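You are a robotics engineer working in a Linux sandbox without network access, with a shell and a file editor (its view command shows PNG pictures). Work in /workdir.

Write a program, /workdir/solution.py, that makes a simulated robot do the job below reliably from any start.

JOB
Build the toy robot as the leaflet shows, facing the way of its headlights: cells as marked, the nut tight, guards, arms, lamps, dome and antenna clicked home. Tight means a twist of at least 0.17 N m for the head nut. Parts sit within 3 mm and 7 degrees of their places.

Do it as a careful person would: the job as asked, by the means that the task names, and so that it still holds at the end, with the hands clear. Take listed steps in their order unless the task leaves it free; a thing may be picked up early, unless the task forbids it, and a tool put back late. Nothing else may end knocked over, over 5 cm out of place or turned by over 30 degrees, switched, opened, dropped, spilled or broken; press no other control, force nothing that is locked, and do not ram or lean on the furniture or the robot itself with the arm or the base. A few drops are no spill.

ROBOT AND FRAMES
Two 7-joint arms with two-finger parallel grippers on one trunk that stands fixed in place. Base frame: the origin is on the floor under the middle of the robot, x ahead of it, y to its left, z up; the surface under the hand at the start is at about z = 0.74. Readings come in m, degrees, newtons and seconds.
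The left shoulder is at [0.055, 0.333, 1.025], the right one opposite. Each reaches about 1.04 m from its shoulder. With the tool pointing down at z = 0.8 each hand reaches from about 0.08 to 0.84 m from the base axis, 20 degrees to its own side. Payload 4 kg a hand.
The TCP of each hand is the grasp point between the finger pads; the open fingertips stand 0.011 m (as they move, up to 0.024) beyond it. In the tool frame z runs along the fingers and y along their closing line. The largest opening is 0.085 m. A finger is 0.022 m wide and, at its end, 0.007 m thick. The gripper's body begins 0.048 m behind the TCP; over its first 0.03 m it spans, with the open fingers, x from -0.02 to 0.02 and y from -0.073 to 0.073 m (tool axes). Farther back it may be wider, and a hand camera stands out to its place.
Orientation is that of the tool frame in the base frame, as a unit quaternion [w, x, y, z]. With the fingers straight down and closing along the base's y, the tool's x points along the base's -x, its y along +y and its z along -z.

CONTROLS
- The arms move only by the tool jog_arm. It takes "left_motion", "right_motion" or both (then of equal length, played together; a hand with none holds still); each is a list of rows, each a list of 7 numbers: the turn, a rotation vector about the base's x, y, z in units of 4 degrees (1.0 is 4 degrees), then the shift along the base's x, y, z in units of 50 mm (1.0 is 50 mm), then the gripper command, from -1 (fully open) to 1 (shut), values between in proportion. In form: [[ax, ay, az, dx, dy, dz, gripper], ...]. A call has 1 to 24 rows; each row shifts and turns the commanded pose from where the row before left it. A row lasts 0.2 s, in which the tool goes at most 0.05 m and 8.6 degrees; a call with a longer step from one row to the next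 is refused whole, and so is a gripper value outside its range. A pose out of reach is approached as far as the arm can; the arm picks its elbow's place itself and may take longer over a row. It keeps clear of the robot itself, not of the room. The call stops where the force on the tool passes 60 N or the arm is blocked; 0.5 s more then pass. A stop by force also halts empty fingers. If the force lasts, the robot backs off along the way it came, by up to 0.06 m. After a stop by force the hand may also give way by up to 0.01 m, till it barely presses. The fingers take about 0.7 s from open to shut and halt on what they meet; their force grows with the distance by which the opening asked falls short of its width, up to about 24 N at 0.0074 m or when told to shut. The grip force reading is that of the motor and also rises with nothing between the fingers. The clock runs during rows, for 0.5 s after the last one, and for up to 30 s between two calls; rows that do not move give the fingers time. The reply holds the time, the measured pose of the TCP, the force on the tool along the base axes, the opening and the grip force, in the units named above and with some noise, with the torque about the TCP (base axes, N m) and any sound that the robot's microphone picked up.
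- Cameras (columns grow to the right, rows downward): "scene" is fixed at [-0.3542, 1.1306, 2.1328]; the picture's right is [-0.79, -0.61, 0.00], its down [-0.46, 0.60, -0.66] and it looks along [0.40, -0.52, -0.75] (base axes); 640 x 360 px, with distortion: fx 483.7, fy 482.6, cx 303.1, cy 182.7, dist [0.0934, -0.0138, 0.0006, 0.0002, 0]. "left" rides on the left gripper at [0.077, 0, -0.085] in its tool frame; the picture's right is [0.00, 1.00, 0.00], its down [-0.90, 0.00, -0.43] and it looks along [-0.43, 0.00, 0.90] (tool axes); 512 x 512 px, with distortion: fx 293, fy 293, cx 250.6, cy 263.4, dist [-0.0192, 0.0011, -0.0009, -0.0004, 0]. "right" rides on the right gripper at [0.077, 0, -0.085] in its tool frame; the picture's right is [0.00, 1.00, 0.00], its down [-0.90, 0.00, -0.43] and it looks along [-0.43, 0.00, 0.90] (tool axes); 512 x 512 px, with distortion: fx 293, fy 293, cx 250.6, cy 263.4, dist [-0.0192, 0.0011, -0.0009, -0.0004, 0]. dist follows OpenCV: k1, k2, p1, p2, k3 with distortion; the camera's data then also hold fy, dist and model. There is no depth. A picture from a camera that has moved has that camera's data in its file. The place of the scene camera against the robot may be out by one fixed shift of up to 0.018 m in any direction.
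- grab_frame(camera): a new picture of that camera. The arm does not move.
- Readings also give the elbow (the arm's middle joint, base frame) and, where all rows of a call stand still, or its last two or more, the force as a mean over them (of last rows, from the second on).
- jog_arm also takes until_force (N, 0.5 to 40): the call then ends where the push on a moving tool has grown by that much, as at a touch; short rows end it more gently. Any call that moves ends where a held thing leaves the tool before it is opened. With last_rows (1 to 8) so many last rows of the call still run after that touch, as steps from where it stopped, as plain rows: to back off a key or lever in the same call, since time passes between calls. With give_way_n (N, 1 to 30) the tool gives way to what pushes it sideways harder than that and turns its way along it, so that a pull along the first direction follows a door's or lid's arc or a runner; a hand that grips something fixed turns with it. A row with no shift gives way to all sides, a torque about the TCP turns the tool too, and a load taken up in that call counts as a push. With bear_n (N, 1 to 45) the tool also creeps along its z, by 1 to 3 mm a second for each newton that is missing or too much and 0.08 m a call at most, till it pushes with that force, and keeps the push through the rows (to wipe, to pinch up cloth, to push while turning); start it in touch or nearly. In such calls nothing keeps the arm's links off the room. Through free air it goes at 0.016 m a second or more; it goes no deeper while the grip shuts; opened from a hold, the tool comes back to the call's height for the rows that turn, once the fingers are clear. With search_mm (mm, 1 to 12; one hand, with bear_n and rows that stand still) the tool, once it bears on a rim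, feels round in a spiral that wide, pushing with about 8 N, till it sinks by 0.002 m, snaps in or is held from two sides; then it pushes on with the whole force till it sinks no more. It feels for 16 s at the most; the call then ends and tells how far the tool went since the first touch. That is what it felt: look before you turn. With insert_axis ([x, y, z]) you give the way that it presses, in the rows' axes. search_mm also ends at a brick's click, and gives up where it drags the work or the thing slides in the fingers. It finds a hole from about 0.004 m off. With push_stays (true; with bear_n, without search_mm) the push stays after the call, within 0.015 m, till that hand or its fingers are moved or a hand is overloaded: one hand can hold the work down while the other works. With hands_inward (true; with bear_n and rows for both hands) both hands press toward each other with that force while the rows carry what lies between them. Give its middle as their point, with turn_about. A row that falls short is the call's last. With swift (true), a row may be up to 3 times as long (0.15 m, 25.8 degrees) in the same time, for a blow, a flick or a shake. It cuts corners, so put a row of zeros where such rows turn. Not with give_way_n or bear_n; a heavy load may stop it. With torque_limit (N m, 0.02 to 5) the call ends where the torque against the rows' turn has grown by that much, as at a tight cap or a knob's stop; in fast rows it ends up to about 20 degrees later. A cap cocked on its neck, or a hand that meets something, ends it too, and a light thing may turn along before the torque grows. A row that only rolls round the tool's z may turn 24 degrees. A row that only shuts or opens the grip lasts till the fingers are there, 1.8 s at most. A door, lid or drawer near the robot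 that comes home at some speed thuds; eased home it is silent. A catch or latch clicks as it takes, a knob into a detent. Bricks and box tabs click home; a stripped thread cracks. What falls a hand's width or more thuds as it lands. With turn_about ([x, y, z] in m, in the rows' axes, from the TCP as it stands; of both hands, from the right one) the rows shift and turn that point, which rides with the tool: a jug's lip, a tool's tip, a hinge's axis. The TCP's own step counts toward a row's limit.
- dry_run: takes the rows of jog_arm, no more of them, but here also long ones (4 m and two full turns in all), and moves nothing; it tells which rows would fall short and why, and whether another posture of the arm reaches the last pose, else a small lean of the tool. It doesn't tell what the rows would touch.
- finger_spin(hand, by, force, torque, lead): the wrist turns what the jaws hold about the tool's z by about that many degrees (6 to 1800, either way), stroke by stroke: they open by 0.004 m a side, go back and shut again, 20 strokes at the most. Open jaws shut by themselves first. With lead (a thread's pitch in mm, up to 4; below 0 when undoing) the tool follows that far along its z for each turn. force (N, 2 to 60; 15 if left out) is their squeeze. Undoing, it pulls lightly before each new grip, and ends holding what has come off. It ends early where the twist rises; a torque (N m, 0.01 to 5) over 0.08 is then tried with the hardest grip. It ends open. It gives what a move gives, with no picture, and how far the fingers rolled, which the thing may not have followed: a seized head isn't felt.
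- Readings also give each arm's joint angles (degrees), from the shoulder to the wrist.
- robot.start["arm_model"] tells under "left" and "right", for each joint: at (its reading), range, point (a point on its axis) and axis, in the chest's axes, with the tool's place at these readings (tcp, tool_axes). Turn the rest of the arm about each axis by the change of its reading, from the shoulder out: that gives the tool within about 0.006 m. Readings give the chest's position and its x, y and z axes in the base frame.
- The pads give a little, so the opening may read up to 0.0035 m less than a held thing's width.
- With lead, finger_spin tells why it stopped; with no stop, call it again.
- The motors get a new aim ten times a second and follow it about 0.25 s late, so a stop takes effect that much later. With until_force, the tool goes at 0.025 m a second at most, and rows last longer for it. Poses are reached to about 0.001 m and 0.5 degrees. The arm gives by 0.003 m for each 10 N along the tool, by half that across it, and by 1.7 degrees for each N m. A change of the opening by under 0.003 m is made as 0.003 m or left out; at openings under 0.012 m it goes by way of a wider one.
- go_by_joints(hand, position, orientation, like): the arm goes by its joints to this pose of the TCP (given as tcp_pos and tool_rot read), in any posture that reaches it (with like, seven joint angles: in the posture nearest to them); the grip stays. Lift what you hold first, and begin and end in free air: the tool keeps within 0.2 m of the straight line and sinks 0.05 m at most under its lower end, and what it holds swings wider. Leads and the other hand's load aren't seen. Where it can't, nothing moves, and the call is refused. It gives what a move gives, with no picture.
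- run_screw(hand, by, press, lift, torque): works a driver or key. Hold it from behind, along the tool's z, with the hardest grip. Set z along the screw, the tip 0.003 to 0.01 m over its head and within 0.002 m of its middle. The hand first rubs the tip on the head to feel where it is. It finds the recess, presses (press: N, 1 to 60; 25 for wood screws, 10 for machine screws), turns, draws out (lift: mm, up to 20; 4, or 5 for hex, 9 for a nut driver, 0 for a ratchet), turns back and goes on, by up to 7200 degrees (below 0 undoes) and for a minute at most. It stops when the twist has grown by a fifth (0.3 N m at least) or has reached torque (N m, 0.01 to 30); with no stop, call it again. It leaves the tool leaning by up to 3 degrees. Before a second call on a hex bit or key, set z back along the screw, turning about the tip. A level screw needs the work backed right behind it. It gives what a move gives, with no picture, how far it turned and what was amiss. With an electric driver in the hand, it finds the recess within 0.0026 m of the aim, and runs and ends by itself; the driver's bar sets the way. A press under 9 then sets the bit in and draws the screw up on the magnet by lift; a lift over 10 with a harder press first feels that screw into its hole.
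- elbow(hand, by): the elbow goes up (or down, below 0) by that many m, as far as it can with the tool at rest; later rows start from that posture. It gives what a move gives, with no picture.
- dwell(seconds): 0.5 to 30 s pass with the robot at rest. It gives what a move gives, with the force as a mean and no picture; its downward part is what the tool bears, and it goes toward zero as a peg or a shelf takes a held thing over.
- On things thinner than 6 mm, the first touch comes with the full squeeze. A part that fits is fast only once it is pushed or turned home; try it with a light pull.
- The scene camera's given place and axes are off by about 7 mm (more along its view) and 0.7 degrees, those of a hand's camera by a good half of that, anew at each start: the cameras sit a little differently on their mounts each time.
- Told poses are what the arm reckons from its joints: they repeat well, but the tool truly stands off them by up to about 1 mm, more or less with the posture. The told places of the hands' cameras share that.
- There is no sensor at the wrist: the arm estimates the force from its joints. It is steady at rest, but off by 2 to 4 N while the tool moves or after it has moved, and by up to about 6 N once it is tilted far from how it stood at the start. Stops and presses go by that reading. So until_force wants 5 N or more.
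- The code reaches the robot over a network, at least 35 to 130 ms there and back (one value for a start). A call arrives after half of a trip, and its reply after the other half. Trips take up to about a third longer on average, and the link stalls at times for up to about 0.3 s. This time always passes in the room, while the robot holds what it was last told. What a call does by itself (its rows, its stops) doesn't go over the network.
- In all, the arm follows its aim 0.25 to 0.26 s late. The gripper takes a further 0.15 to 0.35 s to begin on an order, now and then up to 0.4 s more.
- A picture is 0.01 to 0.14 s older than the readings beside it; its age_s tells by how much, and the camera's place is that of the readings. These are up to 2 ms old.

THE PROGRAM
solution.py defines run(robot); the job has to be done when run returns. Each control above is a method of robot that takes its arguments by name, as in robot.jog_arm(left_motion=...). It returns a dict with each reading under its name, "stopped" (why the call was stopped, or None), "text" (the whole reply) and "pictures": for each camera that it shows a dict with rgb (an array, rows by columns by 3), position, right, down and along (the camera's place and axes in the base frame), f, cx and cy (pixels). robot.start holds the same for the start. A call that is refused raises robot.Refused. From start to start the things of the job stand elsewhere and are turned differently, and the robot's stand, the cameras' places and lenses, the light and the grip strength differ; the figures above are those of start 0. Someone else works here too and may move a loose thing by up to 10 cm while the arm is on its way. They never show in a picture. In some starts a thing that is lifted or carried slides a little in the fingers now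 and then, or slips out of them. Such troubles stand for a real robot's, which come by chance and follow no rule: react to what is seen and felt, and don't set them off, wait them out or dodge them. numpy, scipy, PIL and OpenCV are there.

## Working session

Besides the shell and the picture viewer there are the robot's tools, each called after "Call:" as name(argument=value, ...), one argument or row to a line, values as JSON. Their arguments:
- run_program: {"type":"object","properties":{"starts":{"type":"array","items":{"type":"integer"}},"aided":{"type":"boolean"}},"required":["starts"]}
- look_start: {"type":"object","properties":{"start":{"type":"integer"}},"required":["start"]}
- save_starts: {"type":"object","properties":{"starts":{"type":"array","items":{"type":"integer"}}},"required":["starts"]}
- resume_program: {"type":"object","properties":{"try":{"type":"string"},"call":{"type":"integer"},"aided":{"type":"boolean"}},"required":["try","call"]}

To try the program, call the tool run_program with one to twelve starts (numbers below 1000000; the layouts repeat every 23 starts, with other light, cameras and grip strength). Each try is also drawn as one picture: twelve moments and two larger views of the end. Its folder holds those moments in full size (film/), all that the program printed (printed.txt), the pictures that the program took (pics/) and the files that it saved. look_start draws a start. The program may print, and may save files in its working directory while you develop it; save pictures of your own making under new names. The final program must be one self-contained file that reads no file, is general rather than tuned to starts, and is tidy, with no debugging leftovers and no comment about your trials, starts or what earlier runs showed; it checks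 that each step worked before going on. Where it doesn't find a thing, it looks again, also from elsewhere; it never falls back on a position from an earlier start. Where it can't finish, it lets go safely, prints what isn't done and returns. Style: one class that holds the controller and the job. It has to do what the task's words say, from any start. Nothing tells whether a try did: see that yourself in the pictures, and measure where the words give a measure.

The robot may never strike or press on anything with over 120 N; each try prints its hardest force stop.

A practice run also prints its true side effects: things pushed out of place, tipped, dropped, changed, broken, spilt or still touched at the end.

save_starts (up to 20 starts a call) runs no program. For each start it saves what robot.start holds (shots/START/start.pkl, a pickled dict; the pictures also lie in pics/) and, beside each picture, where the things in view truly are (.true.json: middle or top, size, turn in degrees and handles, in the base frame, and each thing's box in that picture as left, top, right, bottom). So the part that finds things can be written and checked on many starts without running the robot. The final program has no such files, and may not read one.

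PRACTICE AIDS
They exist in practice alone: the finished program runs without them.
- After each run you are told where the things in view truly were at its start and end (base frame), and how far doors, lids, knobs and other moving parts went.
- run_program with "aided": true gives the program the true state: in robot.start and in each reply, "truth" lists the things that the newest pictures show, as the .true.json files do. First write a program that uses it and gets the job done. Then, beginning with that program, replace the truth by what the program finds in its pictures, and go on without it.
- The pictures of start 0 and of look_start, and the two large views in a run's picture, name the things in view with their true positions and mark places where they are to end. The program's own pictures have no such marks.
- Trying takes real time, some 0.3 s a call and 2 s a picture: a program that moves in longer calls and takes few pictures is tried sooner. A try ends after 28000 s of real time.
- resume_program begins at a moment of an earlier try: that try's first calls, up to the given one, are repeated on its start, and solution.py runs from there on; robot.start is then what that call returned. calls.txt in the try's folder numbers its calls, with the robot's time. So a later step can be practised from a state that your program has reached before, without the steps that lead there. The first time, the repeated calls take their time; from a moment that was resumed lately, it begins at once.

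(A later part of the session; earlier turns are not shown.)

```bash
cd /workdir && cat src/c_mesh.py src/e_render.py && cat src/d_shapes.py
```

```text
# ---------------------------------------------------------------- shapes (drawn in mm)

MATERIALS = ("other", "mat", "wood", "blue", "navy", "red", "green", "orange", "gold", "grey",
             "black", "cream", "steel", "hand")
MATERIAL = {name: i for i, name in enumerate(MATERIALS)}


def circle(radius, count=24):
    a = np.linspace(0, 2 * np.pi, count, endpoint=False)
    return radius * (1 + 3.3 / count ** 2) * np.c_[np.cos(a), np.sin(a)]


def oblong(half_x, half_y, radius=0.0, count=5):
    """A rectangle, with rounded corners if a radius is given."""
    points = []
    for k, (sx, sy) in enumerate(((1, 1), (-1, 1), (-1, -1), (1, -1))):
        for a in np.radians(90 * k + np.linspace(0, 90, count if radius else 1)):
            points.append((sx * (half_x - radius) + radius * np.cos(a), sy * (half_y - radius) + radius * np.sin(a)))
    return np.array(points)


def resampled(outline, angles):
    """Where rays from the origin cross a convex outline."""
    side = np.roll(outline, -1, axis=0) - outline
    normal = np.c_[side[:, 1], -side[:, 0]]
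    rays = np.c_[np.cos(angles), np.sin(angles)]
    return rays / np.max(rays @ (normal / np.sum(normal * outline, axis=1, keepdims=True)).T, axis=1, keepdims=True)


def skin(loops, material, capped=True):
    """A surface over a sequence of loops with equally many points."""
    rows, count = len(loops), len(loops[0])
    points = np.concatenate(loops)
    a = np.arange((rows - 1) * count)
    b = a - a % count + (a + 1) % count
    faces = [np.c_[a, b, b + count], np.c_[a, b + count, a + count]]
    if capped:
        fan = np.arange(1, count - 1)
        faces += [np.c_[0 * fan, fan + 1, fan], np.c_[0 * fan, fan, fan + 1] + (rows - 1) * count]
    else:
        faces = [f % ((rows - 1) * count) for f in faces]
    return [(points, np.concatenate(faces), MATERIAL[material])]


def stack(material, *levels, hollow=False):
    """A solid through (outline, height) levels; a hollow one closes on its first level."""
    outlines = [o for o, _ in levels]
    if len({len(o) for o in outlines}) > 1:
        angles = np.concatenate([np.arctan2(o[:, 1], o[:, 0]) for o in outlines])
        angles = np.unique(np.round(angles % (2 * np.pi), 6))
        outlines = [resampled(o, angles) for o in outlines]
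    loops = [np.c_[o, np.full(len(o), z)] for o, (_, z) in zip(outlines, levels)]
    return skin(loops + loops[:hollow], material, capped=not hollow)


def prism(material, outline, bottom, top):
    return stack(material, (outline, bottom), (outline, top))


def block(material, xs, ys, zs):
    return prism(material, oblong(np.ptp(xs) / 2, np.ptp(ys) / 2) + (np.mean(xs), np.mean(ys)), *zs)


def turned(material, *profile, hollow=False, count=24):
    """A solid of revolution through (radius, height) points."""
    return stack(material, *[(circle(r, count), z) for r, z in profile], hollow=hollow)


def cap(radius, bottom, height, steps=5):
    """The profile of half an ellipsoid."""
    return [(radius * np.cos(a), bottom + height * np.sin(a)) for a in np.linspace(0, 1.5, steps + 1)]


def placed(T, pieces):
    return [(moved(T, points), faces, material) for points, faces, material in pieces]


def mirrored(pieces):
    """The pieces and their mirror images across the x-z plane."""
    return pieces + [(points * (1, -1, 1), faces[:, ::-1], material) for points, faces, material in pieces]


def mesh(pieces, spacing=2.5):
    """Triangles, edges and surface points of the pieces, in metres."""
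    starts = np.cumsum([0] + [len(p[0]) for p in pieces])
    points = np.concatenate([p[0] for p in pieces]) * MM
    faces = np.concatenate([p[1] + s for p, s in zip(pieces, starts)])
    materials = np.concatenate([np.full(len(p[1]), p[2]) for p in pieces])
    a, b, c = points[faces].transpose(1, 0, 2)
    normals = unit(np.cross(b - a, c - a) / MM ** 2)
    ends = np.sort(np.stack([faces, np.roll(faces, -1, axis=1)], axis=2).reshape(-1, 2), axis=1)
    order = np.lexsort(ends.T)
    edges, beside = ends[order[::2]], (order // 3).reshape(-1, 2)
    bend = angle(normals[beside[:, 0]], normals[beside[:, 1]])
    rng = np.random.default_rng(0)
    area = np.linalg.norm(np.cross(b - a, c - a), axis=1) / 2
    which = rng.choice(len(faces), int(6 * area.sum() / (spacing * MM) ** 2), p=area / area.sum())
    inner = np.einsum("nk,nkj->nj", rng.dirichlet((1, 1, 1), len(which)), points[faces[which]])
    rims = points[edges[bend > 40]]
    rims = (rims[:, :1] + np.linspace(0, 1, 24)[:, None] * (rims[:, 1:] - rims[:, :1])).reshape(-1, 3)
    cloud = np.concatenate([rims, inner])
    cloud = cloud[np.unique(np.round(cloud / (spacing * MM)), axis=0, return_index=True)[1]]
    corners = points[np.unique(faces)]
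    centre = (corners.min(0) + corners.max(0)) / 2
    return Record(points=points, faces=faces, materials=materials, normals=normals, cloud=cloud,
                  edges=edges[bend > 1], beside=beside[bend > 1], sharp=bend[bend > 1] > 33,
                  corners=corners, centre=centre, radius=np.linalg.norm(corners - centre, axis=1).max())


# ---------------------------------------------------------------- drawing shapes into a view

def project(view, points):
    """Pixels and depths of world points."""
    local = (np.asarray(points) - view.camera[:3, 3]) @ view.camera[:3, :3]
    return view.focal * local[..., :2] / np.maximum(local[..., 2:], 1e-3) + view.centre, local[..., 2]


def rays(view, pixels):
    flat = (np.asarray(pixels, float) - view.centre) / view.focal
    return unit(np.concatenate([flat, np.ones(flat.shape[:-1] + (1,))], axis=-1) @ view.camera[:3, :3].T)


def at_height(view, pixels, z):
    d = rays(view, pixels)
    return view.camera[:3, 3] + d * (z - view.camera[2, 3]) / np.minimum(d[..., 2:], -1e-3)


def window(view, shape, T, margin):
    """The pixel box (left, top, right, bottom) round a shape, or None if it is out of view."""
    pixels, depth = project(view, moved(T, shape.corners))
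    pixels = pixels[depth > 0.02]
    if not len(pixels):
        return None
    size = view.image.shape[1::-1]
    low = np.clip(np.floor(pixels.min(0) - margin), 0, size).astype(int)
    high = np.clip(np.ceil(pixels.max(0) + margin), 0, size).astype(int)
    return None if np.any(high - low <= margin) else np.r_[low, high]


def spans(first, last):
    """For ranges of integers: the range that each member belongs to, and the member."""
    count = np.maximum(last - first + 1, 0)
    owner = np.repeat(np.arange(len(count)), count)
    return owner, np.arange(len(owner)) - np.repeat(np.cumsum(count) - count - first, count)


def render(view, bodies, box, step=1):
    """The nearest face at every step-th pixel of the box; face -1 stands for nothing."""
    corners = np.concatenate([moved(T, s.points)[s.faces] for s, T in bodies])
    normals = np.concatenate([s.normals @ T[:3, :3].T for s, T in bodies])
    levels = np.sum(normals * corners[:, 0], axis=1)
    pixels, depth = project(view, corners)
    pixels = (pixels - box[:2]) / step
    width, height = (box[2:] - box[:2] + step - 1) // step
    clearance = normals @ view.camera[:3, 3] - levels
    keep = np.flatnonzero((clearance > 1e-6) & (depth.min(1) > 0.012) & (pixels[..., 0].max(1) >= 0)
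                          & (pixels[..., 0].min(1) <= width))
    tri = pixels[keep]
    tri = np.take_along_axis(tri, np.argsort(tri[..., 1], axis=1)[..., None], axis=1)
    face, row = spans(np.ceil(np.maximum(tri[:, 0, 1], 0)).astype(int),
                      np.floor(np.minimum(tri[:, 2, 1], height - 1)).astype(int))
    (x0, y0), (x1, y1), (x2, y2) = tri[face].transpose(1, 2, 0)
    long = x0 + (x2 - x0) * (row - y0) / (y2 - y0 + 1e-9)
    short = np.where(row < y1, x0 + (x1 - x0) * (row - y0) / (y1 - y0 + 1e-9),
                     x1 + (x2 - x1) * (row - y1) / (y2 - y1 + 1e-9))
    line, column = spans(np.ceil(np.clip(np.minimum(long, short), 0, width)).astype(int),
                         np.floor(np.clip(np.maximum(long, short), -1, width - 1)).astype(int))
    face = keep[face]
    slope = -(normals[face] @ view.camera[:3, :3]) / clearance[face, None]
    start = (slope[:, 0] * (box[0] - view.centre[0]) / view.focal[0]
             + slope[:, 1] * (box[1] + step * row - view.centre[1]) / view.focal[1] + slope[:, 2])
    nearness = start[line] + (slope[:, 0] * step / view.focal[0])[line] * column
    keys = np.full(width * height, -1)
    np.maximum.at(keys, (row * width)[line] + column, (nearness * 1e6).astype(np.int64) << 20 | face[line])
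    return Record(face=np.where(keys < 0, -1, keys & 0xFFFFF).reshape(height, width), box=box, step=step,
                  normals=np.r_[normals, [UP]], levels=np.r_[levels, -10.0],
                  materials=np.concatenate([s.materials for s, _ in bodies] + [[MATERIAL["other"]]]),
                  body=np.concatenate([np.full(len(s.faces), k) for k, (s, _) in enumerate(bodies)] + [[-1]]))


def outline(view, shape, T, others, spacing=2.5):
    """Points on the visible edges of a shape, with the materials to their two sides."""
    box = window(view, shape, T, 5)
    if box is None:
        return None
    eye = moved(inverse(T), view.camera[:3, 3])
    facing = np.sum(shape.normals * (eye - shape.points[shape.faces[:, 0]]), axis=1)[shape.beside] > 0
    edges = shape.edges[(facing[:, 0] != facing[:, 1]) | (shape.sharp & facing[:, 0])]
    ends, depth = project(view, moved(T, shape.points[edges]))
    along = ends[:, 1] - ends[:, 0]
    length = np.minimum(np.linalg.norm(along, axis=1), 900) * (depth.min(1) > 0.02) / spacing
    reached = np.r_[0, np.cumsum(length)]
    edge, tick = spans(np.ceil(reached[:-1]).astype(int), np.ceil(reached[1:]).astype(int) - 1)
    share = ((tick - reached[edge]) / length[edge])[:, None]
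    points = (1 - share) * shape.points[edges[edge, 0]] + share * shape.points[edges[edge, 1]]
    world = moved(T, points)
    normal = unit(along[edge])[:, ::-1] * (1, -1)
    probes = project(view, world)[0][:, None] + np.array([-1.3, 1.3, -3.0, 3.0])[:, None] * normal[:, None]
    probes = np.round(probes).astype(int) - box[:2]
    inside = np.all((probes >= 0) & (probes < box[2:] - box[:2]), axis=(1, 2))
    drawn = render(view, [(shape, T)] + others, box)
    face = drawn.face[tuple(np.clip(probes, 0, box[2:] - box[:2] - 1)[..., ::-1].transpose(2, 0, 1))]
    normals, materials, body = drawn.normals[face], drawn.materials[face], drawn.body[face]
    above = np.sum(normals * world[:, None], axis=2) - drawn.levels[face]
    reach = 0.8 * MM + 2.5 * np.linalg.norm(world - view.camera[:3, 3], axis=1, keepdims=True) / view.focal[0]
    own = (np.abs(above) < reach) & (body == 0)
    crease = own[:, 0] & own[:, 1] & (materials[:, 0] == materials[:, 1])
    keep = inside & own[:, :2].any(1) & np.all(above[:, :2] > -reach, axis=1)
    keep &= np.all(materials != MATERIAL["hand"], axis=1)
    keep &= ~crease | (np.sum(normals[:, 0] * normals[:, 1], axis=1) < 0.86)
    plain = np.all((materials[:, :2] == materials[:, 2:]) & (np.sum(normals[:, :2] * normals[:, 2:], axis=2) > 0.8), axis=1)
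    return Record(points=points[keep], normal=normal[keep], materials=materials[keep, :2], plain=plain[keep],
                  edges=edges[edge][keep], share=share[keep]) if keep.sum() > 3 else None


# Each part is drawn as it sits on the finished robot: x to the front, z up, its foot at z = 0.

def base_pieces():
    deck, bay_y = 40, 23
    bay = oblong(25.75, 13.4)
    hull = oblong(55, 45, 6)
    half = np.concatenate([hull[:10], [(-55, 0), (55, 0)]]) - (0, bay_y)
    side = placed(shift(0, bay_y, 0), stack("grey", (half, 8), (half, deck), (bay, deck), (bay, 28)))
    side += block("grey", (-30, 30), (45, 68), (36, deck))
    rib = (15, 3.9)
    side += placed(shift(0, 57, 0), stack("grey", (oblong(*rib), deck), (oblong(*rib), 46.4),
                                             (oblong(rib[0] - 1, rib[1] - 1), 46.4 + 1.5)))
    track = oblong(64, 18, 17.99, 7) + (0, 18)
    side += placed(turn(0, 90), prism("black", track, -67.8, -46.4))
    for x in (-45, -15, 15, 45):
        side += placed(shift(x, 67.8, 18) @ turn(0, -90), turned("gold", (13, 0), (13, 0.4), count=16))
    side += placed(shift(55, 26, 25) @ turn(1, 90), turned("cream", *cap(8, 0, 5.3, 3), count=16))
    marks = []
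    for s in (1, -1):
        bar = prism("black", oblong(1.95, 8), deck, deck + 0.1)
        cross = prism("red", oblong(1.95, 8), deck, deck + 0.1) + prism("red", oblong(8, 1.95), deck, deck + 0.1)
        marks += placed(shift(41 * s, bay_y * s, 0), bar) + placed(shift(41 * s, -bay_y * s, 0), cross)
    square = oblong(5, 5)
    mast = stack("steel", (square, deck), (square, 206.5), (0.75 * square, 208))
    return mirrored(side) + marks + mast + turned("steel", (3, 208), (3, 218), count=12)


def guard_pieces():
    outline = np.array([(-60, 0), (60, 0), (60, 2.8), (25, 13), (-25, 13), (-60, 2.8)])
    return placed(turn(0, 90), prism("red", outline, -11.5, 11.5))


def cell_pieces():
    """The cell lies along x, its plus end ahead."""
    r = 12.8
    pieces = turned("navy", (r, -25), (r, 9.7)) + turned("cream", (r, 9.7), (r, 23.2))
    pieces += turned("steel", (3.3, 23.2), (3.3, 25), count=12)
    return placed(shift(0, 0, 13) @ turn(1, 90), pieces)


def cover_pieces():
    hole, wall, inside = oblong(5.4, 5.4), oblong(33, 43, 5), oblong(31, 41, 3)
    boss = circle(19.8)
    return stack("blue", (hole, 19), (inside, 19), (inside, 0), (wall, 0), (wall, 21), (boss, 21),
                 (boss, 34), (hole, 34), hollow=True)


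def waist_pieces():
    r, hole = 22.75, 7.5
    return turned("black", (hole, 0), (r, 0), (r, 18), (hole, 18), hollow=True, count=32)


def torso_pieces():
    hole, wall = oblong(5.4, 5.4), oblong(23, 39, 5)
    top, shelf = 68, 44
    side = block("blue", (-11.8, 11.8), (39, 63), (36, shelf))
    peg = oblong(4.5, 4.5)
    side += placed(shift(0, 52, 0), stack("grey", (peg, shelf), (peg, 56.2), (0.75 * peg, 56.2 + 2)))
    side += prism("gold", np.array([(17.8, 28), (-4.8, 28 + 7), (-4.8, 28 - 7)]), top, top + 0.1)
    front = [(26.7, 30), 23.2, (8, 50)]
    back = [(18.7, 22), 15, (8, 50)]
    for s, (wall_y, lip_y, zs) in ((1, front), (-1, back)):
        side += block("blue", (s * 23, s * 30.8), wall_y, zs)
        side += block("blue", (s * 28, s * 30.8), (lip_y, wall_y[0]), zs)
        side += block("blue", (s * 23, s * 30.8), (0, wall_y[0]), (zs[0], zs[0] + 3))
    return stack("blue", (hole, 0), (wall, 0), (wall, top), (hole, top), hollow=True) + mirrored(side)


def panel_pieces():
    face = placed(shift(2, 0, 0), block("black", (0, 0.1), (-18.5, 18.5), (32.5, 46)))
    for y, material in ((-12.8, "red"), (0, "gold"), (12.8, "green")):
        face += placed(shift(2, y, 23.6) @ turn(1, 90), turned(material, (4.8, 0), (4.8, 0.1), count=14))
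    return block("cream", (-2, 2), (-26, 26), (0, 54)) + face


def backpack_pieces():
    """The origin is under the antenna's socket; the flange is ahead."""
    top, hole = 50, circle(3.2, 12)
    wall = oblong(10, 18, 4) + (0, 0)
    pieces = stack("gold", (wall, 0), (wall, top), (hole, top), (hole, 38))
    pieces += block("gold", (0 + 10, 15), (-13.5, 13.5), (0, top))
    return pieces + block("gold", (15, 19), (-18, 18), (0, top))


def neck_pieces():
    r, hole = 16.7, 7.5
    return turned("gold", (hole, 0), (r, 0), (r, 12), (hole, 12), hollow=True, count=32)


def head_pieces():
    hole, wall = oblong(5.4, 5.4), oblong(23, 27, 5)
    top, rim, ear = 38, 44, 23.5
    pieces = stack("grey", (hole, 0), (wall, 0), (wall, top), (hole, top), hollow=True)
    pieces += turned("grey", (14.5, top), (17.1, top), (17.1, rim), (14.5, rim), hollow=True)
    side = block("grey", (-8.8, 8.8), (27, 45), (14, ear))
    side += placed(shift(0, 37, 0), turned("steel", (2.3, ear), (2.3, 32), count=12))
    side += block("gold", (23, 23 + 0.2), (4, 18), (20, 30))
    return pieces + mirrored(side) + block("black", (23, 23 + 0.1), (-22, 22), (5, 34))


def nut_pieces():
    r, hole, step = 12.15, 3.2, 4
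    return turned("gold", (hole, 0), (8.7, 0), (8.7, step), (r, step), (r, 18), (hole, 18), hollow=True)


def arm_pieces():
    """The origin is under the shoulder's socket."""
    hole, cube, peg = oblong(4.3, 4.3), oblong(11, 11, 2), oblong(3.5, 3.5)
    pieces = stack("grey", (hole, 14), (hole, 0), (cube, 0), (cube, 21.2))
    pieces += placed(shift(0, 0, 10.4) @ turn(1, 90), turned("black", (8.4, 11), (8.4, 54), count=16))
    pieces += block("grey", (54, 74), (-8.8, 8.8), (0, 10))
    return pieces + placed(shift(65, 0, 0), stack("grey", (peg, 10), (peg, 21.2), (0.7 * peg, 21.2 + 2)))


def claw_pieces():
    """The origin is under its square hole."""
    hole, wall, top = oblong(3.8, 3.8), oblong(9, 9) + (0, 0), 12
    section = np.array([(8.9, 0, 0), (8.9, 0, top), (16, 0, top), (16, 0, 0)])
    ring = skin([moved(shift(22, 0, 0) @ turn(2, a), section) for a in np.linspace(29, 360 - 29, 21)], "red")
    return stack("red", (hole, 0), (wall, 0), (wall, top), (hole, top), hollow=True) + ring


def antenna_pieces():
    pieces = turned("steel", (2.8, 1), (2.8, 10), count=12)
    pieces += turned("black", (6.5, 10), (6.5, 28), (3, 28 + 2), count=16)
    ball = [(5.2 * np.sin(a), 83 - 5.2 * np.cos(a)) for a in np.linspace(0.3, 3.0, 7)]
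    return pieces + turned("steel", (2, 28 + 2), (2, 83 - 4), count=12) + turned("red", *ball, count=12)


def dome_pieces():
    return turned("orange", (18.5, 22), (18.5, 0), (20.8, 0), *cap(20.8, 21, 13), count=32)


def lamp_pieces(colour):
    return turned(colour, (3, 9), (3, 0), (7.35, 0), *cap(7.35, 12, 7.3, 4), count=16)


def leaflet_pieces():
    return block("cream", (-1, 0), (-220, 220), (0, 300))


def gripper_pieces(opening):
    """The hand in its tool frame; only the pads are drawn exactly."""
    gap, tip = opening / MM / 2 + 0.01, finger_tip(opening) / MM + 0.01
    pad = placed(turn(0, 90), prism("black", oblong(11, 18.75, 2.5, 3) + (0, tip - 18.75), -gap - 6.7, -gap))
    back = block("hand", (-9, 9), (gap + 5, gap + 14), (tip - 40, tip - 5))
    links = skin([np.c_[oblong(21, w) + (0, y), np.full(4, z)] for w, y, z in
                  ((30, 46, -90), (18, gap + 17, tip - 48), (11, gap + 9, tip - 37))], "hand")
    return mirrored(pad + back + links) + block("hand", (-20, 20), (-40, 40), (-90, -46))


def finger_tip(opening):
    """How far the finger tips stand beyond the TCP."""
    return -0.0329 + np.sqrt(0.05715 ** 2 - (opening / 2 - 0.005) ** 2)


SHAPES = {name: mesh(pieces) for name, pieces in {
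    "base": base_pieces(), "guard": guard_pieces(), "cell": cell_pieces(), "cover": cover_pieces(),
    "waist ring": waist_pieces(), "torso": torso_pieces(), "panel": panel_pieces(),
    "backpack": backpack_pieces(), "neck ring": neck_pieces(), "head": head_pieces(), "nut": nut_pieces(),
    "arm": arm_pieces(), "claw": claw_pieces(), "antenna": antenna_pieces(), "dome": dome_pieces(),
    "red lamp": lamp_pieces("red"), "green lamp": lamp_pieces("green")}.items()}
```

```bash
cd /workdir && cat dev/S.py dev/V.py dev/X.py dev/build.py dev/ba.py dev/dims.py dev/lib.py dev/tpl.py dev/tab.py; cat solution.py
```

```text
import sys,glob; sys.path.insert(0,'/workdir/dev')
for _f in sorted(glob.glob('/workdir/src/*.py')):
    exec(compile(open(_f).read(),_f,'exec'))
np.set_printoptions(precision=4,suppress=True,linewidth=160)
from S import *
import pickle,geo,time
from montage import montage
def mkview(p,cam=None):
    K=geo.camK(p); m=cv2.initUndistortRectifyMap(K,np.array(p['dist']),None,K,p['rgb'].shape[1::-1],cv2.CV_32FC1)
    im=cv2.remap(p['rgb'].astype(np.float32),*m,cv2.INTER_CUBIC,borderMode=cv2.BORDER_REPLICATE)
    h=p['hand']
    return Record(image=im,camera=(p['cam'] if cam is None else cam).copy(),focal=np.array([p['f'],p['fy']]),centre=np.array([p['cx'],p['cy']]),hand=h,tool=p['tools'][h],opening=p['widths'][h])
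def draw(view,bodies,c=None,half=None,size=330,others=[],gam=0.8):
    s0,T0=bodies[0]
    c=moved(T0,s0.centre) if c is None else np.array(c); half=half or s0.radius*1.15
    uv,d=project(view,c); r=half/d*293; s=size/(2*r)
    M=np.array([[-s,0,size/2+s*uv[0]],[0,-s,size/2+s*uv[1]]])
    im=cv2.warpAffine((255*(np.clip(view.image,0,255)/255)**gam)[:,:,::-1].astype(np.uint8),M,(size,size),flags=cv2.INTER_CUBIC)
    for k,(sh,T) in enumerate(bodies):
        o=outline(view,sh,T,bodies[:k]+bodies[k+1:]+others,max(1,5/s))
        if o is None: continue
        for p in project(view,moved(T,o.points))[0]@M[:,:2].T+M[:,2]:
            cv2.circle(im,(int(p[0]*16),int(p[1]*16)),12,(0,255,0) if k==0 else (255,255,0),-1,cv2.LINE_AA,4)
    return im
def at(x,y,z,yaw): return shift(x,y,z)@turn(2,yaw)
from S import *
import pickle,time
from lib import q2R
MOUNT=pose([0.0765,0,-0.085],np.array([[0,1,0],[-0.9028,0,-0.43],[-0.43,0,0.9028]]).T)
class X:
    def __init__(s,robot):
        s.r=robot; s.last=robot.start; s.g={'left':-1,'right':-1}; s.log=[]
    def T(s,h): return pose(s.last[h+'_tcp_pos'],q2R(s.last[h+'_tool_rot']))
    def q(s,h): return np.array(s.last[h+'_joint angles'])
    def best(s,h,T):
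        Q=postures(h,T)[0]; m=np.minimum(Q-JOINT_LOW,JOINT_HIGH-Q).min(1)
        el=forward(h,np.nan_to_num(Q))[1]
        c=np.maximum(0,20-m)*3+np.abs(np.repeat(SWIVELS,2))*.3+np.abs(Q-s.q(h)).sum(1)*.05+1000*np.maximum(0,(el[:,1]*SIDE[h]-0.40))*(h=='right')
        c[~(m>2)]=1e9
        return Q[np.argmin(c)] if c.min()<1e9 else None
    def fly(s,h,T):
        q=s.best(h,T)
        if q is None: print('no posture',h,T[:3,3]); return False
        x,y,z,w=Rotation.from_matrix(T[:3,:3]).as_quat(); t0=s.last['time']; q0=s.q(h); w0=time.time()
        try: s.last=s.r.go_by_joints(hand=h,position=list(T[:3,3]),orientation=[w,x,y,z],like=list(q))
        except s.r.Refused as e: print('refused',e); return False
        print('fly',h,'dt %.1f wall %.1f'%(s.last['time']-t0,time.time()-w0),'dq %.0f'%np.abs(s.q(h)-q0).max(),(s.q(h)-q).round(0),np.round(apart(s.T(h),T),4),s.last['stopped'])
        return True
    def go(s,h,T,step=0.04,**kw):
        d=offset(T,s.T(h)); rv=np.degrees(d[3:])
        n=int(max(1,np.ceil(np.linalg.norm(d[:3])/step),np.ceil(np.linalg.norm(rv)/8)))
        rows=[list(rv/n/4)+list(d[:3]/n/0.05)+[s.g[h]]]*n
        while rows:
            s.last=s.r.jog_arm(**{h+'_motion':rows[:24]},**kw); rows=rows[24:]
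            if s.last['stopped']: print('STOP',s.last['stopped']); break
        return s.last
    def grip(s,h,w):
        s.g[h]=float(np.clip(1-2*w/0.085,-1,1))
        s.last=s.r.jog_arm(**{h+'_motion':[[0,0,0,0,0,0,s.g[h]]]}); return s.last[h+'_grip_width']
    def shot(s,h,name):
        s.last=r=s.r.dwell(seconds=0.5); g=s.r.grab_frame(camera=h); p=dict(g['pictures'][h])
        p.update(name=name,hand=h,tools={k:s.T(k) for k in HANDS},widths={k:r[k+'_grip_width'] for k in HANDS},q=s.q(h),truth=g.get('truth'))
        s.log.append(p); return p
    def save(s): pickle.dump(s.log,open('log.pkl','wb'))
def cam_at(target,dist,R,off=0):
    d=(R@turn(1,off)@MOUNT)[:3,2]
    return pose(np.array(target)-d*dist-R[:3,:3]@MOUNT[:3,3],R)
import glob,sys
def source(upto='z'):
    return ''.join(open(f).read() for f in sorted(glob.glob('/workdir/src/*.py')) if f.split('/')[-1][0]<=upto)
if __name__=='__main__':
    s=source()
    if len(sys.argv)>1: s+='\n\n'+open(sys.argv[1]).read()
    open('/workdir/solution.py','w').write(s)
from S import *
import pickle,geo
from lib import q2R
from scipy.optimize import least_squares
def campose(p): return pose(p['position'],Rotation.from_matrix(geo.camR(p)).as_matrix())
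def ba(L):
    sift=cv2.SIFT_create(contrastThreshold=0.015); F=[]
    for p in L:
        g=cv2.cvtColor(p['rgb'],cv2.COLOR_RGB2GRAY); m=np.full(g.shape,255,np.uint8); m[300:]=0; m[300:430,160:340]=255
        k,d=sift.detectAndCompute(g,m)
        n=cv2.undistortPoints(np.array([x.pt for x in k]).reshape(-1,1,2)-0.25,geo.camK(p),np.array(p['dist'])).reshape(-1,2)
        F.append((np.c_[n,np.ones(len(n))],d))
    C=np.array([campose(p) for p in L]); I=[];J=[];A=[];B=[]
    bf=cv2.BFMatcher()
    for i in range(len(L)):
        for j in range(i):
            if not 0.03<np.linalg.norm(C[i,:3,3]-C[j,:3,3])<0.4: continue
            for a,b in bf.knnMatch(F[i][1],F[j][1],k=2):
                if a.distance<0.72*b.distance: I.append(i);J.append(j);A.append(F[i][0][a.queryIdx]);B.append(F[j][0][a.trainIdx])
    I,J,A,B=map(np.array,(I,J,A,B))
    def cams(x):
        M=twist(x[:6]); return np.array([nudged(c@M,x[6+6*k:12+6*k]) if len(x)>6 else c@M for k,c in enumerate(C)])
    def res(x,ok=slice(None)):
        D=cams(x); a=np.einsum('nij,nj->ni',D[I[ok],:3,:3],A[ok]); b=np.einsum('nij,nj->ni',D[J[ok],:3,:3],B[ok]); t=D[I[ok],:3,3]-D[J[ok],:3,3]
        return 293*np.sum(t*np.cross(a,b),1)/np.sqrt((np.cross(t,a)**2).sum(1)+(np.cross(t,b)**2).sum(1))
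    x=np.zeros(6); ok=np.abs(res(x))<12
    for fs in (2,0.5): x=least_squares(lambda x:res(x,ok),x,loss='cauchy',f_scale=fs,x_scale=1e-3).x
    ok=np.abs(res(x))<2; print('mount',x*1000,ok.sum(),np.median(np.abs(res(x,ok))))
    sg=np.tile([.0005]*3+[.001]*3,len(L))
    x=np.r_[x,np.zeros(6*len(L))]
    x=least_squares(lambda x:np.r_[res(x,ok),0.4*x[6:]/sg],x,loss='soft_l1',f_scale=0.4,x_scale=1e-3,max_nfev=12).x
    print('mount',x[:6]*1000,np.median(np.abs(res(x,ok))),'view rms',x[6:].reshape(-1,6).std(0)*1000)
    return x[:6],cams(x)
if __name__=='__main__':
    L=pickle.load(open('/workdir/runs/005_start1/log.pkl','rb')); M={}
    for h in HANDS:
        S=[p for p in L if p['hand']==h]; M[h],D=ba(S)
        for p,c in zip(S,D): p['cam']=c
    L2=pickle.load(open('/workdir/runs/006_start1/log.pkl','rb'))
    for p in L2: p['cam']=campose(p)@twist(M[p['hand']])
    for p in L: p['tools']={p['hand']:pose(p['tcp'],q2R(p['quat']))}; p['widths']={p['hand']:p['width']}
    pickle.dump((L,L2,M),open('/workdir/dev/cal1.pkl','wb'))
from dims0 import *
import tpl
FUN={'base':'base_pieces()','guard':'guard_pieces()','cell':'cell_pieces()','cover':'cover_pieces()','waist ring':'waist_pieces()','torso':'torso_pieces()','panel':'panel_pieces()','backpack':'backpack_pieces()','neck ring':'neck_pieces()','head':'head_pieces()','nut':'nut_pieces()','arm':'arm_pieces()','claw':'claw_pieces()','antenna':'antenna_pieces()','dome':'dome_pieces()','green lamp':'lamp_pieces("green")','grip':'gripper_pieces(%g)'}
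def pieces(name,P,w=0.085):
    g=dict(globals()); exec(tpl.fill(P,'%.9f').split('SHAPES =')[0],g); f=FUN[name]
    return eval(f%w if '%' in f else f,g)
def keys(name):
    t=tpl.text(); i=t.index('def '+FUN[name].split('(')[0]); j=t.index('\n\n\n',i)
    return [m[1] for m in tpl.PAT.finditer(t[i:j]) if m[2]]
def gmeasure(view,o,T,reach):
    uv=project(view,moved(T,o.points))[0]; ts=np.arange(-reach-1,reach+1.01,0.5); tan=o.normal[:,::-1]*(1,-1)
    prof=0
    for k in (-1,0,1):
        g=(uv[:,None]+ts[:,None]*o.normal[:,None]+k*tan[:,None]).astype(np.float32)
        prof=prof+cv2.remap(view.image,g[...,0],g[...,1],cv2.INTER_CUBIC)/3
    G=np.linalg.norm(prof[:,3:]-prof[:,:-3],axis=2)/1.5; tt=(ts[3:]+ts[:-3])/2
    peak=(G[:,1:-1]>=G[:,2:])&(G[:,1:-1]>=G[:,:-2])
    sc=np.sqrt(G[:,1:-1])*peak*np.exp(-.5*(tt[1:-1]/reach)**2); i=sc.argmax(1)+1; r=np.arange(len(i))
    a,b,c=G[r,i-1],G[r,i],G[r,i+1]
    t=tt[i]+0.25*(a-c)/np.minimum(a-2*b+c,-1e-6)
    return uv+np.clip(t,-reach-1,reach+1)[:,None]*o.normal,(sc.max(1)>0)*b**2/(b**2+64)*np.where(o.plain,1,0.35)
def jac(view,o,T):
    W=moved(T,o.points); uv,z=project(view,W); R=view.camera[:3,:3]
    n=o.normal*view.focal
    g=(np.c_[n,-np.sum(o.normal*(uv-view.centre),1)]/z[:,None])@R.T
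    return uv,W,g
def fitdims(name,groups,P,free=None,reaches=(6,4,3,2,1.5,1.5),sig=1.5,freeze=(),verbose=True):
    # groups: [pose, views, prior sigma(6), occluders]
    ks=[k for k in keys(name) if k not in freeze] if free is None else free
    P=dict(P); P0=dict(P); nv=sum(len(g[1]) for g in groups); N=len(ks)+6*len(groups)+6*nv
    T0=[g[0].copy() for g in groups]; C0=[[v.camera.copy() for v in g[1]] for g in groups]
    for reach in reaches:
      for rep in range(2):
        H=np.zeros((N,N)); b=np.zeros(N); iv=0; R=[]; cache={}
        for gi,g in enumerate(groups):
            T=g[0]; pi=len(ks)+6*gi
            for vi,v in enumerate(g[1]):
                w_=v.opening if name=='grip' else 0
                if w_ not in cache:
                    sh=mesh(pieces(name,P,w_),8); D=[]
                    for k in ks:
                        pts=np.concatenate([p[0] for p in pieces(name,{**P,k:P[k]+0.01},w_)])*MM
                        d=(pts-sh.points)/0.01 if len(pts)==len(sh.points) else 0*sh.points
                        d[np.linalg.norm(d,axis=1)>5*MM]=0; D.append(d)
                    cache[w_]=sh,np.array(D).reshape(len(ks),-1,3) if ks else np.zeros((0,len(sh.points),3))
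                sh,D=cache[w_]
                ci=len(ks)+6*len(groups)+6*iv; iv+=1
                Tv=v.tool@T if g[4] else T
                oth=list(g[3])+([] if name=='grip' else [(mesh(gripper_pieces(v.opening),20),v.tool)])
                o=outline(v,sh,Tv,oth,2)
                s=np.array([.0004]*3+[.001]*3)*(0.01 if g[4] else 1); H[ci:ci+6,ci:ci+6]+=np.diag(1/s**2); b[ci:ci+6]+=offset(C0[gi][vi],v.camera)/s**2
                if o is None: continue
                tgt,w=gmeasure(v,o,Tv,reach); uv,W,gr=jac(v,o,Tv); r=np.sum((tgt-uv)*o.normal,1)
                w=w/(1+(r/(reach/3))**2)**2; R.append(r[w>0.2])
                J=np.zeros((len(r),N)); dP=(1-o.share)*D[:,o.edges[:,0]]+o.share*D[:,o.edges[:,1]]
                J[:,:len(ks)]=np.einsum('knj,nj->nk',dP,gr@Tv[:3,:3])
                A=v.tool[:3,:3] if g[4] else np.eye(3)
                J[:,pi:pi+6]=np.c_[gr@A,np.cross(W-Tv[:3,3],gr)@A]; J[:,ci:ci+6]=-np.c_[gr,np.cross(W-v.camera[:3,3],gr)]
                H+=J.T@(J*w[:,None])/0.7**2; b+=J.T@(w*r)/0.7**2
            s=np.array(g[2]); H[pi:pi+6,pi:pi+6]+=np.diag(1/s**2); b[pi:pi+6]+=offset(T0[gi],T)/s**2
        for i,k in enumerate(ks):
            s=sig if reach<5 else 0.05; H[i,i]+=1/s**2; b[i]+=(P0[k]-P[k])/s**2
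        x=np.linalg.solve(H,b); iv=0
        for i,k in enumerate(ks): P[k]+=x[i]
        for gi,g in enumerate(groups):
            g[0]=nudged(g[0],x[len(ks)+6*gi:][:6])
            for v in g[1]: v.camera=nudged(v.camera,x[len(ks)+6*len(groups)+6*iv:][:6]); iv+=1
    sd=np.sqrt(np.diag(np.linalg.inv(H)))
    if verbose: print(name,'rms %.2f'%np.concatenate(R).std(),' '.join('%s=%.2f%s'%(k,P[k],'' if sd[i]<.15 else '(%.1f)'%sd[i]) for i,k in enumerate(ks)),[(np.round(g[0][:3,3],4),round(heading(g[0]),1)) for g in groups[:1]])
    return P
FLAT=[.01,.01,1e-5,1e-4,1e-4,.2]; FREE=[.01]*3+[.3]*3
if __name__=='__main__':
    tpl.setvals(i_f=10,i_t=24,i_bz=84,h_h=39,r_w1=73.5)
    P=tpl.defaults(); ims=[]
    INIT['dome']=(shift(0.339,-0.16,0.745)@turn(1,-22),INIT['dome'][1]); INIT['green lamp']=(shift(-.007,.002,0)@INIT['green lamp'][0],INIT['green lamp'][1])
    INIT['antenna']=(at(0.412,-0.352,0.748,0),[19,16,17,18]); INIT['arm']=(shift(-.002,.002,0)@INIT['arm'][0],INIT['arm'][1])
    for n,(T,ix) in INIT.items():
        if len(sys.argv)>1 and n not in sys.argv[1:]: continue
        T=T.copy()
        if n in('arm',): T[2,3]=0.748
        g=[T,[mkview(L[i]) for i in ix],FREE if n in('dome','green lamp') else [.01,.01,1e-5,.05,.05,.2] if n in('antenna','panel') else FLAT,[],False]
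        if n=='panel': g[3]=[(mesh(block('hand',(-8,8),(-32,32),(0,14))),T)]
        if n=='antenna': g[3]=[(mesh(block('hand',(-8,8),(-8,8),(0,9))),T)]
        P=fitdims(n,[g],P,reaches=(10,6,4,3,2,1.5,1.5))
        sh=mesh(pieces(n,P)); INIT[n]=(g[0],ix)
        for v in g[1][:2]: ims.append(draw(v,[(sh,g[0])],half=0.1 if n=='base' else None,c=T[:3,3]+[0,0,.03] if n=='base' else None,size=245))
    pickle.dump((P,INIT),open('dims1.pkl','wb'))
    montage(ims,8,'../view/a.png')
import numpy as np, cv2, pickle, time
from scipy.spatial.transform import Rotation as Rot
def q2R(q): return Rot.from_quat([q[1],q[2],q[3],q[0]]).as_matrix()
DOWN=np.diag([-1.,1,-1])
def Rz(a): return Rot.from_euler('z',a,degrees=True).as_matrix()
def Ry(a): return Rot.from_euler('y',a,degrees=True).as_matrix()
def Rx(a): return Rot.from_euler('x',a,degrees=True).as_matrix()
CAMP=np.array([0.077,0,-0.085]); CAMR=np.array([[0,1,0],[-0.9023,0,-0.4311],[-0.4311,0,0.9023]]).T
class B:
    def __init__(s,robot):
        s.r=robot; s.last=robot.start; s.g={'left':-1,'right':-1}; s.n=0
    def pose(s,h): return np.array(s.last[h+'_tcp_pos']),q2R(s.last[h+'_tool_rot'])
    def go(s,h,p,R=None,step=0.04,**kw):
        p0,R0=s.pose(h)
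        if R is None: R=R0
        rv=Rot.from_matrix(R@R0.T).as_rotvec(degrees=True); d=np.array(p)-p0
        n=int(max(1,np.ceil(np.linalg.norm(d)/step),np.ceil(np.linalg.norm(rv)/8)))
        rows=[list(rv/n/4)+list(d/n/0.05)+[s.g[h]]]*n
        while rows:
            s.last=s.r.jog_arm(**{h+'_motion':rows[:24]},**kw); rows=rows[24:]
            if s.last['stopped']: print('STOP',s.last['stopped']); break
        return s.last
    def grip(s,h,w):
        s.g[h]=float(np.clip(1-2*w/0.085,-1,1))
        s.last=s.r.jog_arm(**{h+'_motion':[[0,0,0,0,0,0,s.g[h]]]}); return s.last
    def snap(s,h,name=None):
        r=s.r.grab_frame(camera=h); p=r['pictures'][h]
        if name: pickle.dump({k:v for k,v in r.items()},open(name+'.pkl','wb'))
        return p
    def camat(s,h,target,dist,R):
        c=np.array(target)-R@CAMR[:,2]*dist
        return s.go(h,c-R@CAMP,R)
import re,json,os
PAT=re.compile(r'<([a-z_0-9]+)(?: (-?[0-9.]+))?>')
def text(): return open('/workdir/dev/shapes.tpl').read()
def defaults(): return {m[1]:float(m[2]) for m in PAT.finditer(text()) if m[2]}
def fill(P,fmt='%g'): return PAT.sub(lambda m:fmt%P[m[1]],text())
def setvals(**kw):
    t=PAT.sub(lambda m:'<%s %g>'%(m[1],kw[m[1]]) if m[2] and m[1] in kw else m[0],text())
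    open('/workdir/dev/shapes.tpl','w').write(t); write()
def write(): open('/workdir/src/d_shapes.py','w').write(fill(defaults()))
if __name__=='__main__': write()
import json,collections
T=collections.defaultdict(list)
for s in range(23):
    d=json.load(open(f'shots/{s}/pics/000_scene.true.json'))
    for t in d['things']:
        T[t['name']].append((s,t))
for n,l in T.items():
    print(n,len(l),set(tuple(t['size']) for s,t in l), set(k for s,t in l for k in t))
    print('   ',' '.join(f"{s}:({t['centre'][0]:.2f},{t['centre'][1]:.2f},{t['centre'][2]:.3f},{t['yaw']:.0f},{t['tilt']})" for s,t in l))
import sys; sys.path.insert(0,'/workdir/dev')
from X import *
def run(robot):
    x=X(robot); t=time.time(); moves=[]
    for h in HANDS:
        p=dict(robot.start['pictures'][h]); p.update(name='start',hand=h,tools={k:x.T(k) for k in HANDS},widths={k:.085 for k in HANDS},q=x.q(h),truth=robot.start['truth']); x.log.append(p)
    B=[np.array(k['centre']) for k in robot.start['truth'] if 'base' in k['name']][0]
    def go(**goal):
        D={h:offset(T,x.T(h)) for h,T in goal.items()}
        n=int(max(max(np.ceil(np.linalg.norm(d[:3])/0.045),np.ceil(np.degrees(np.linalg.norm(d[3:]))/8)) for d in D.values()))
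        q0={h:x.q(h) for h in goal}; t0=x.last['time']; w0=time.time()
        x.last=robot.jog_arm(**{h+'_motion':[list(np.degrees(d[3:])/n/4)+list(d[:3]/n/.05)+[-1]]*n for h,d in D.items()})
        for h in goal: moves.append((h,q0[h],D[h],x.q(h),n,x.last['time']-t0,time.time()-w0))
        if x.last['stopped'] or max(apart(x.T(h),T)[0] for h,T in goal.items())>.003: print('short',x.last['stopped'],{h:apart(x.T(h),T) for h,T in goal.items()})
    z=1.06
    go(left=pose([.45,.5,z],downward(90)),right=pose([.45,-.26,z],downward(-90)))
    x.shot('left','survey'); x.shot('right','survey')
    go(right=pose([.45,.0,z],downward(-90))); x.shot('right','survey')
    def view(h,yaw,lean):
        T=cam_at([B[0],B[1],.80],0.33,downward(yaw,lean),12)
        s=shoulder(h); w=T[:3,3]-.31*T[:3,2]-s; over=np.linalg.norm(w)-.69
        if over>0: T[:2,3]-=unit(w[:2])*over*1.1
        return T
    go(right=view('right',-60,5)); x.shot('right','base')
    go(right=view('right',10,20)); x.shot('right','base')
    go(right=pose([.38,-.27,1.1],downward(-30)),left=pose([.45,.25,z],downward(90))); x.shot('left','survey')
    go(left=view('left',60,5)); x.shot('left','base')
    go(left=view('left',-10,20)); x.shot('left','base')
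    print('wall',round(time.time()-t),round(t)%10000,x.last['time']); x.save(); pickle.dump(moves,open('moves.pkl','wb'))
```

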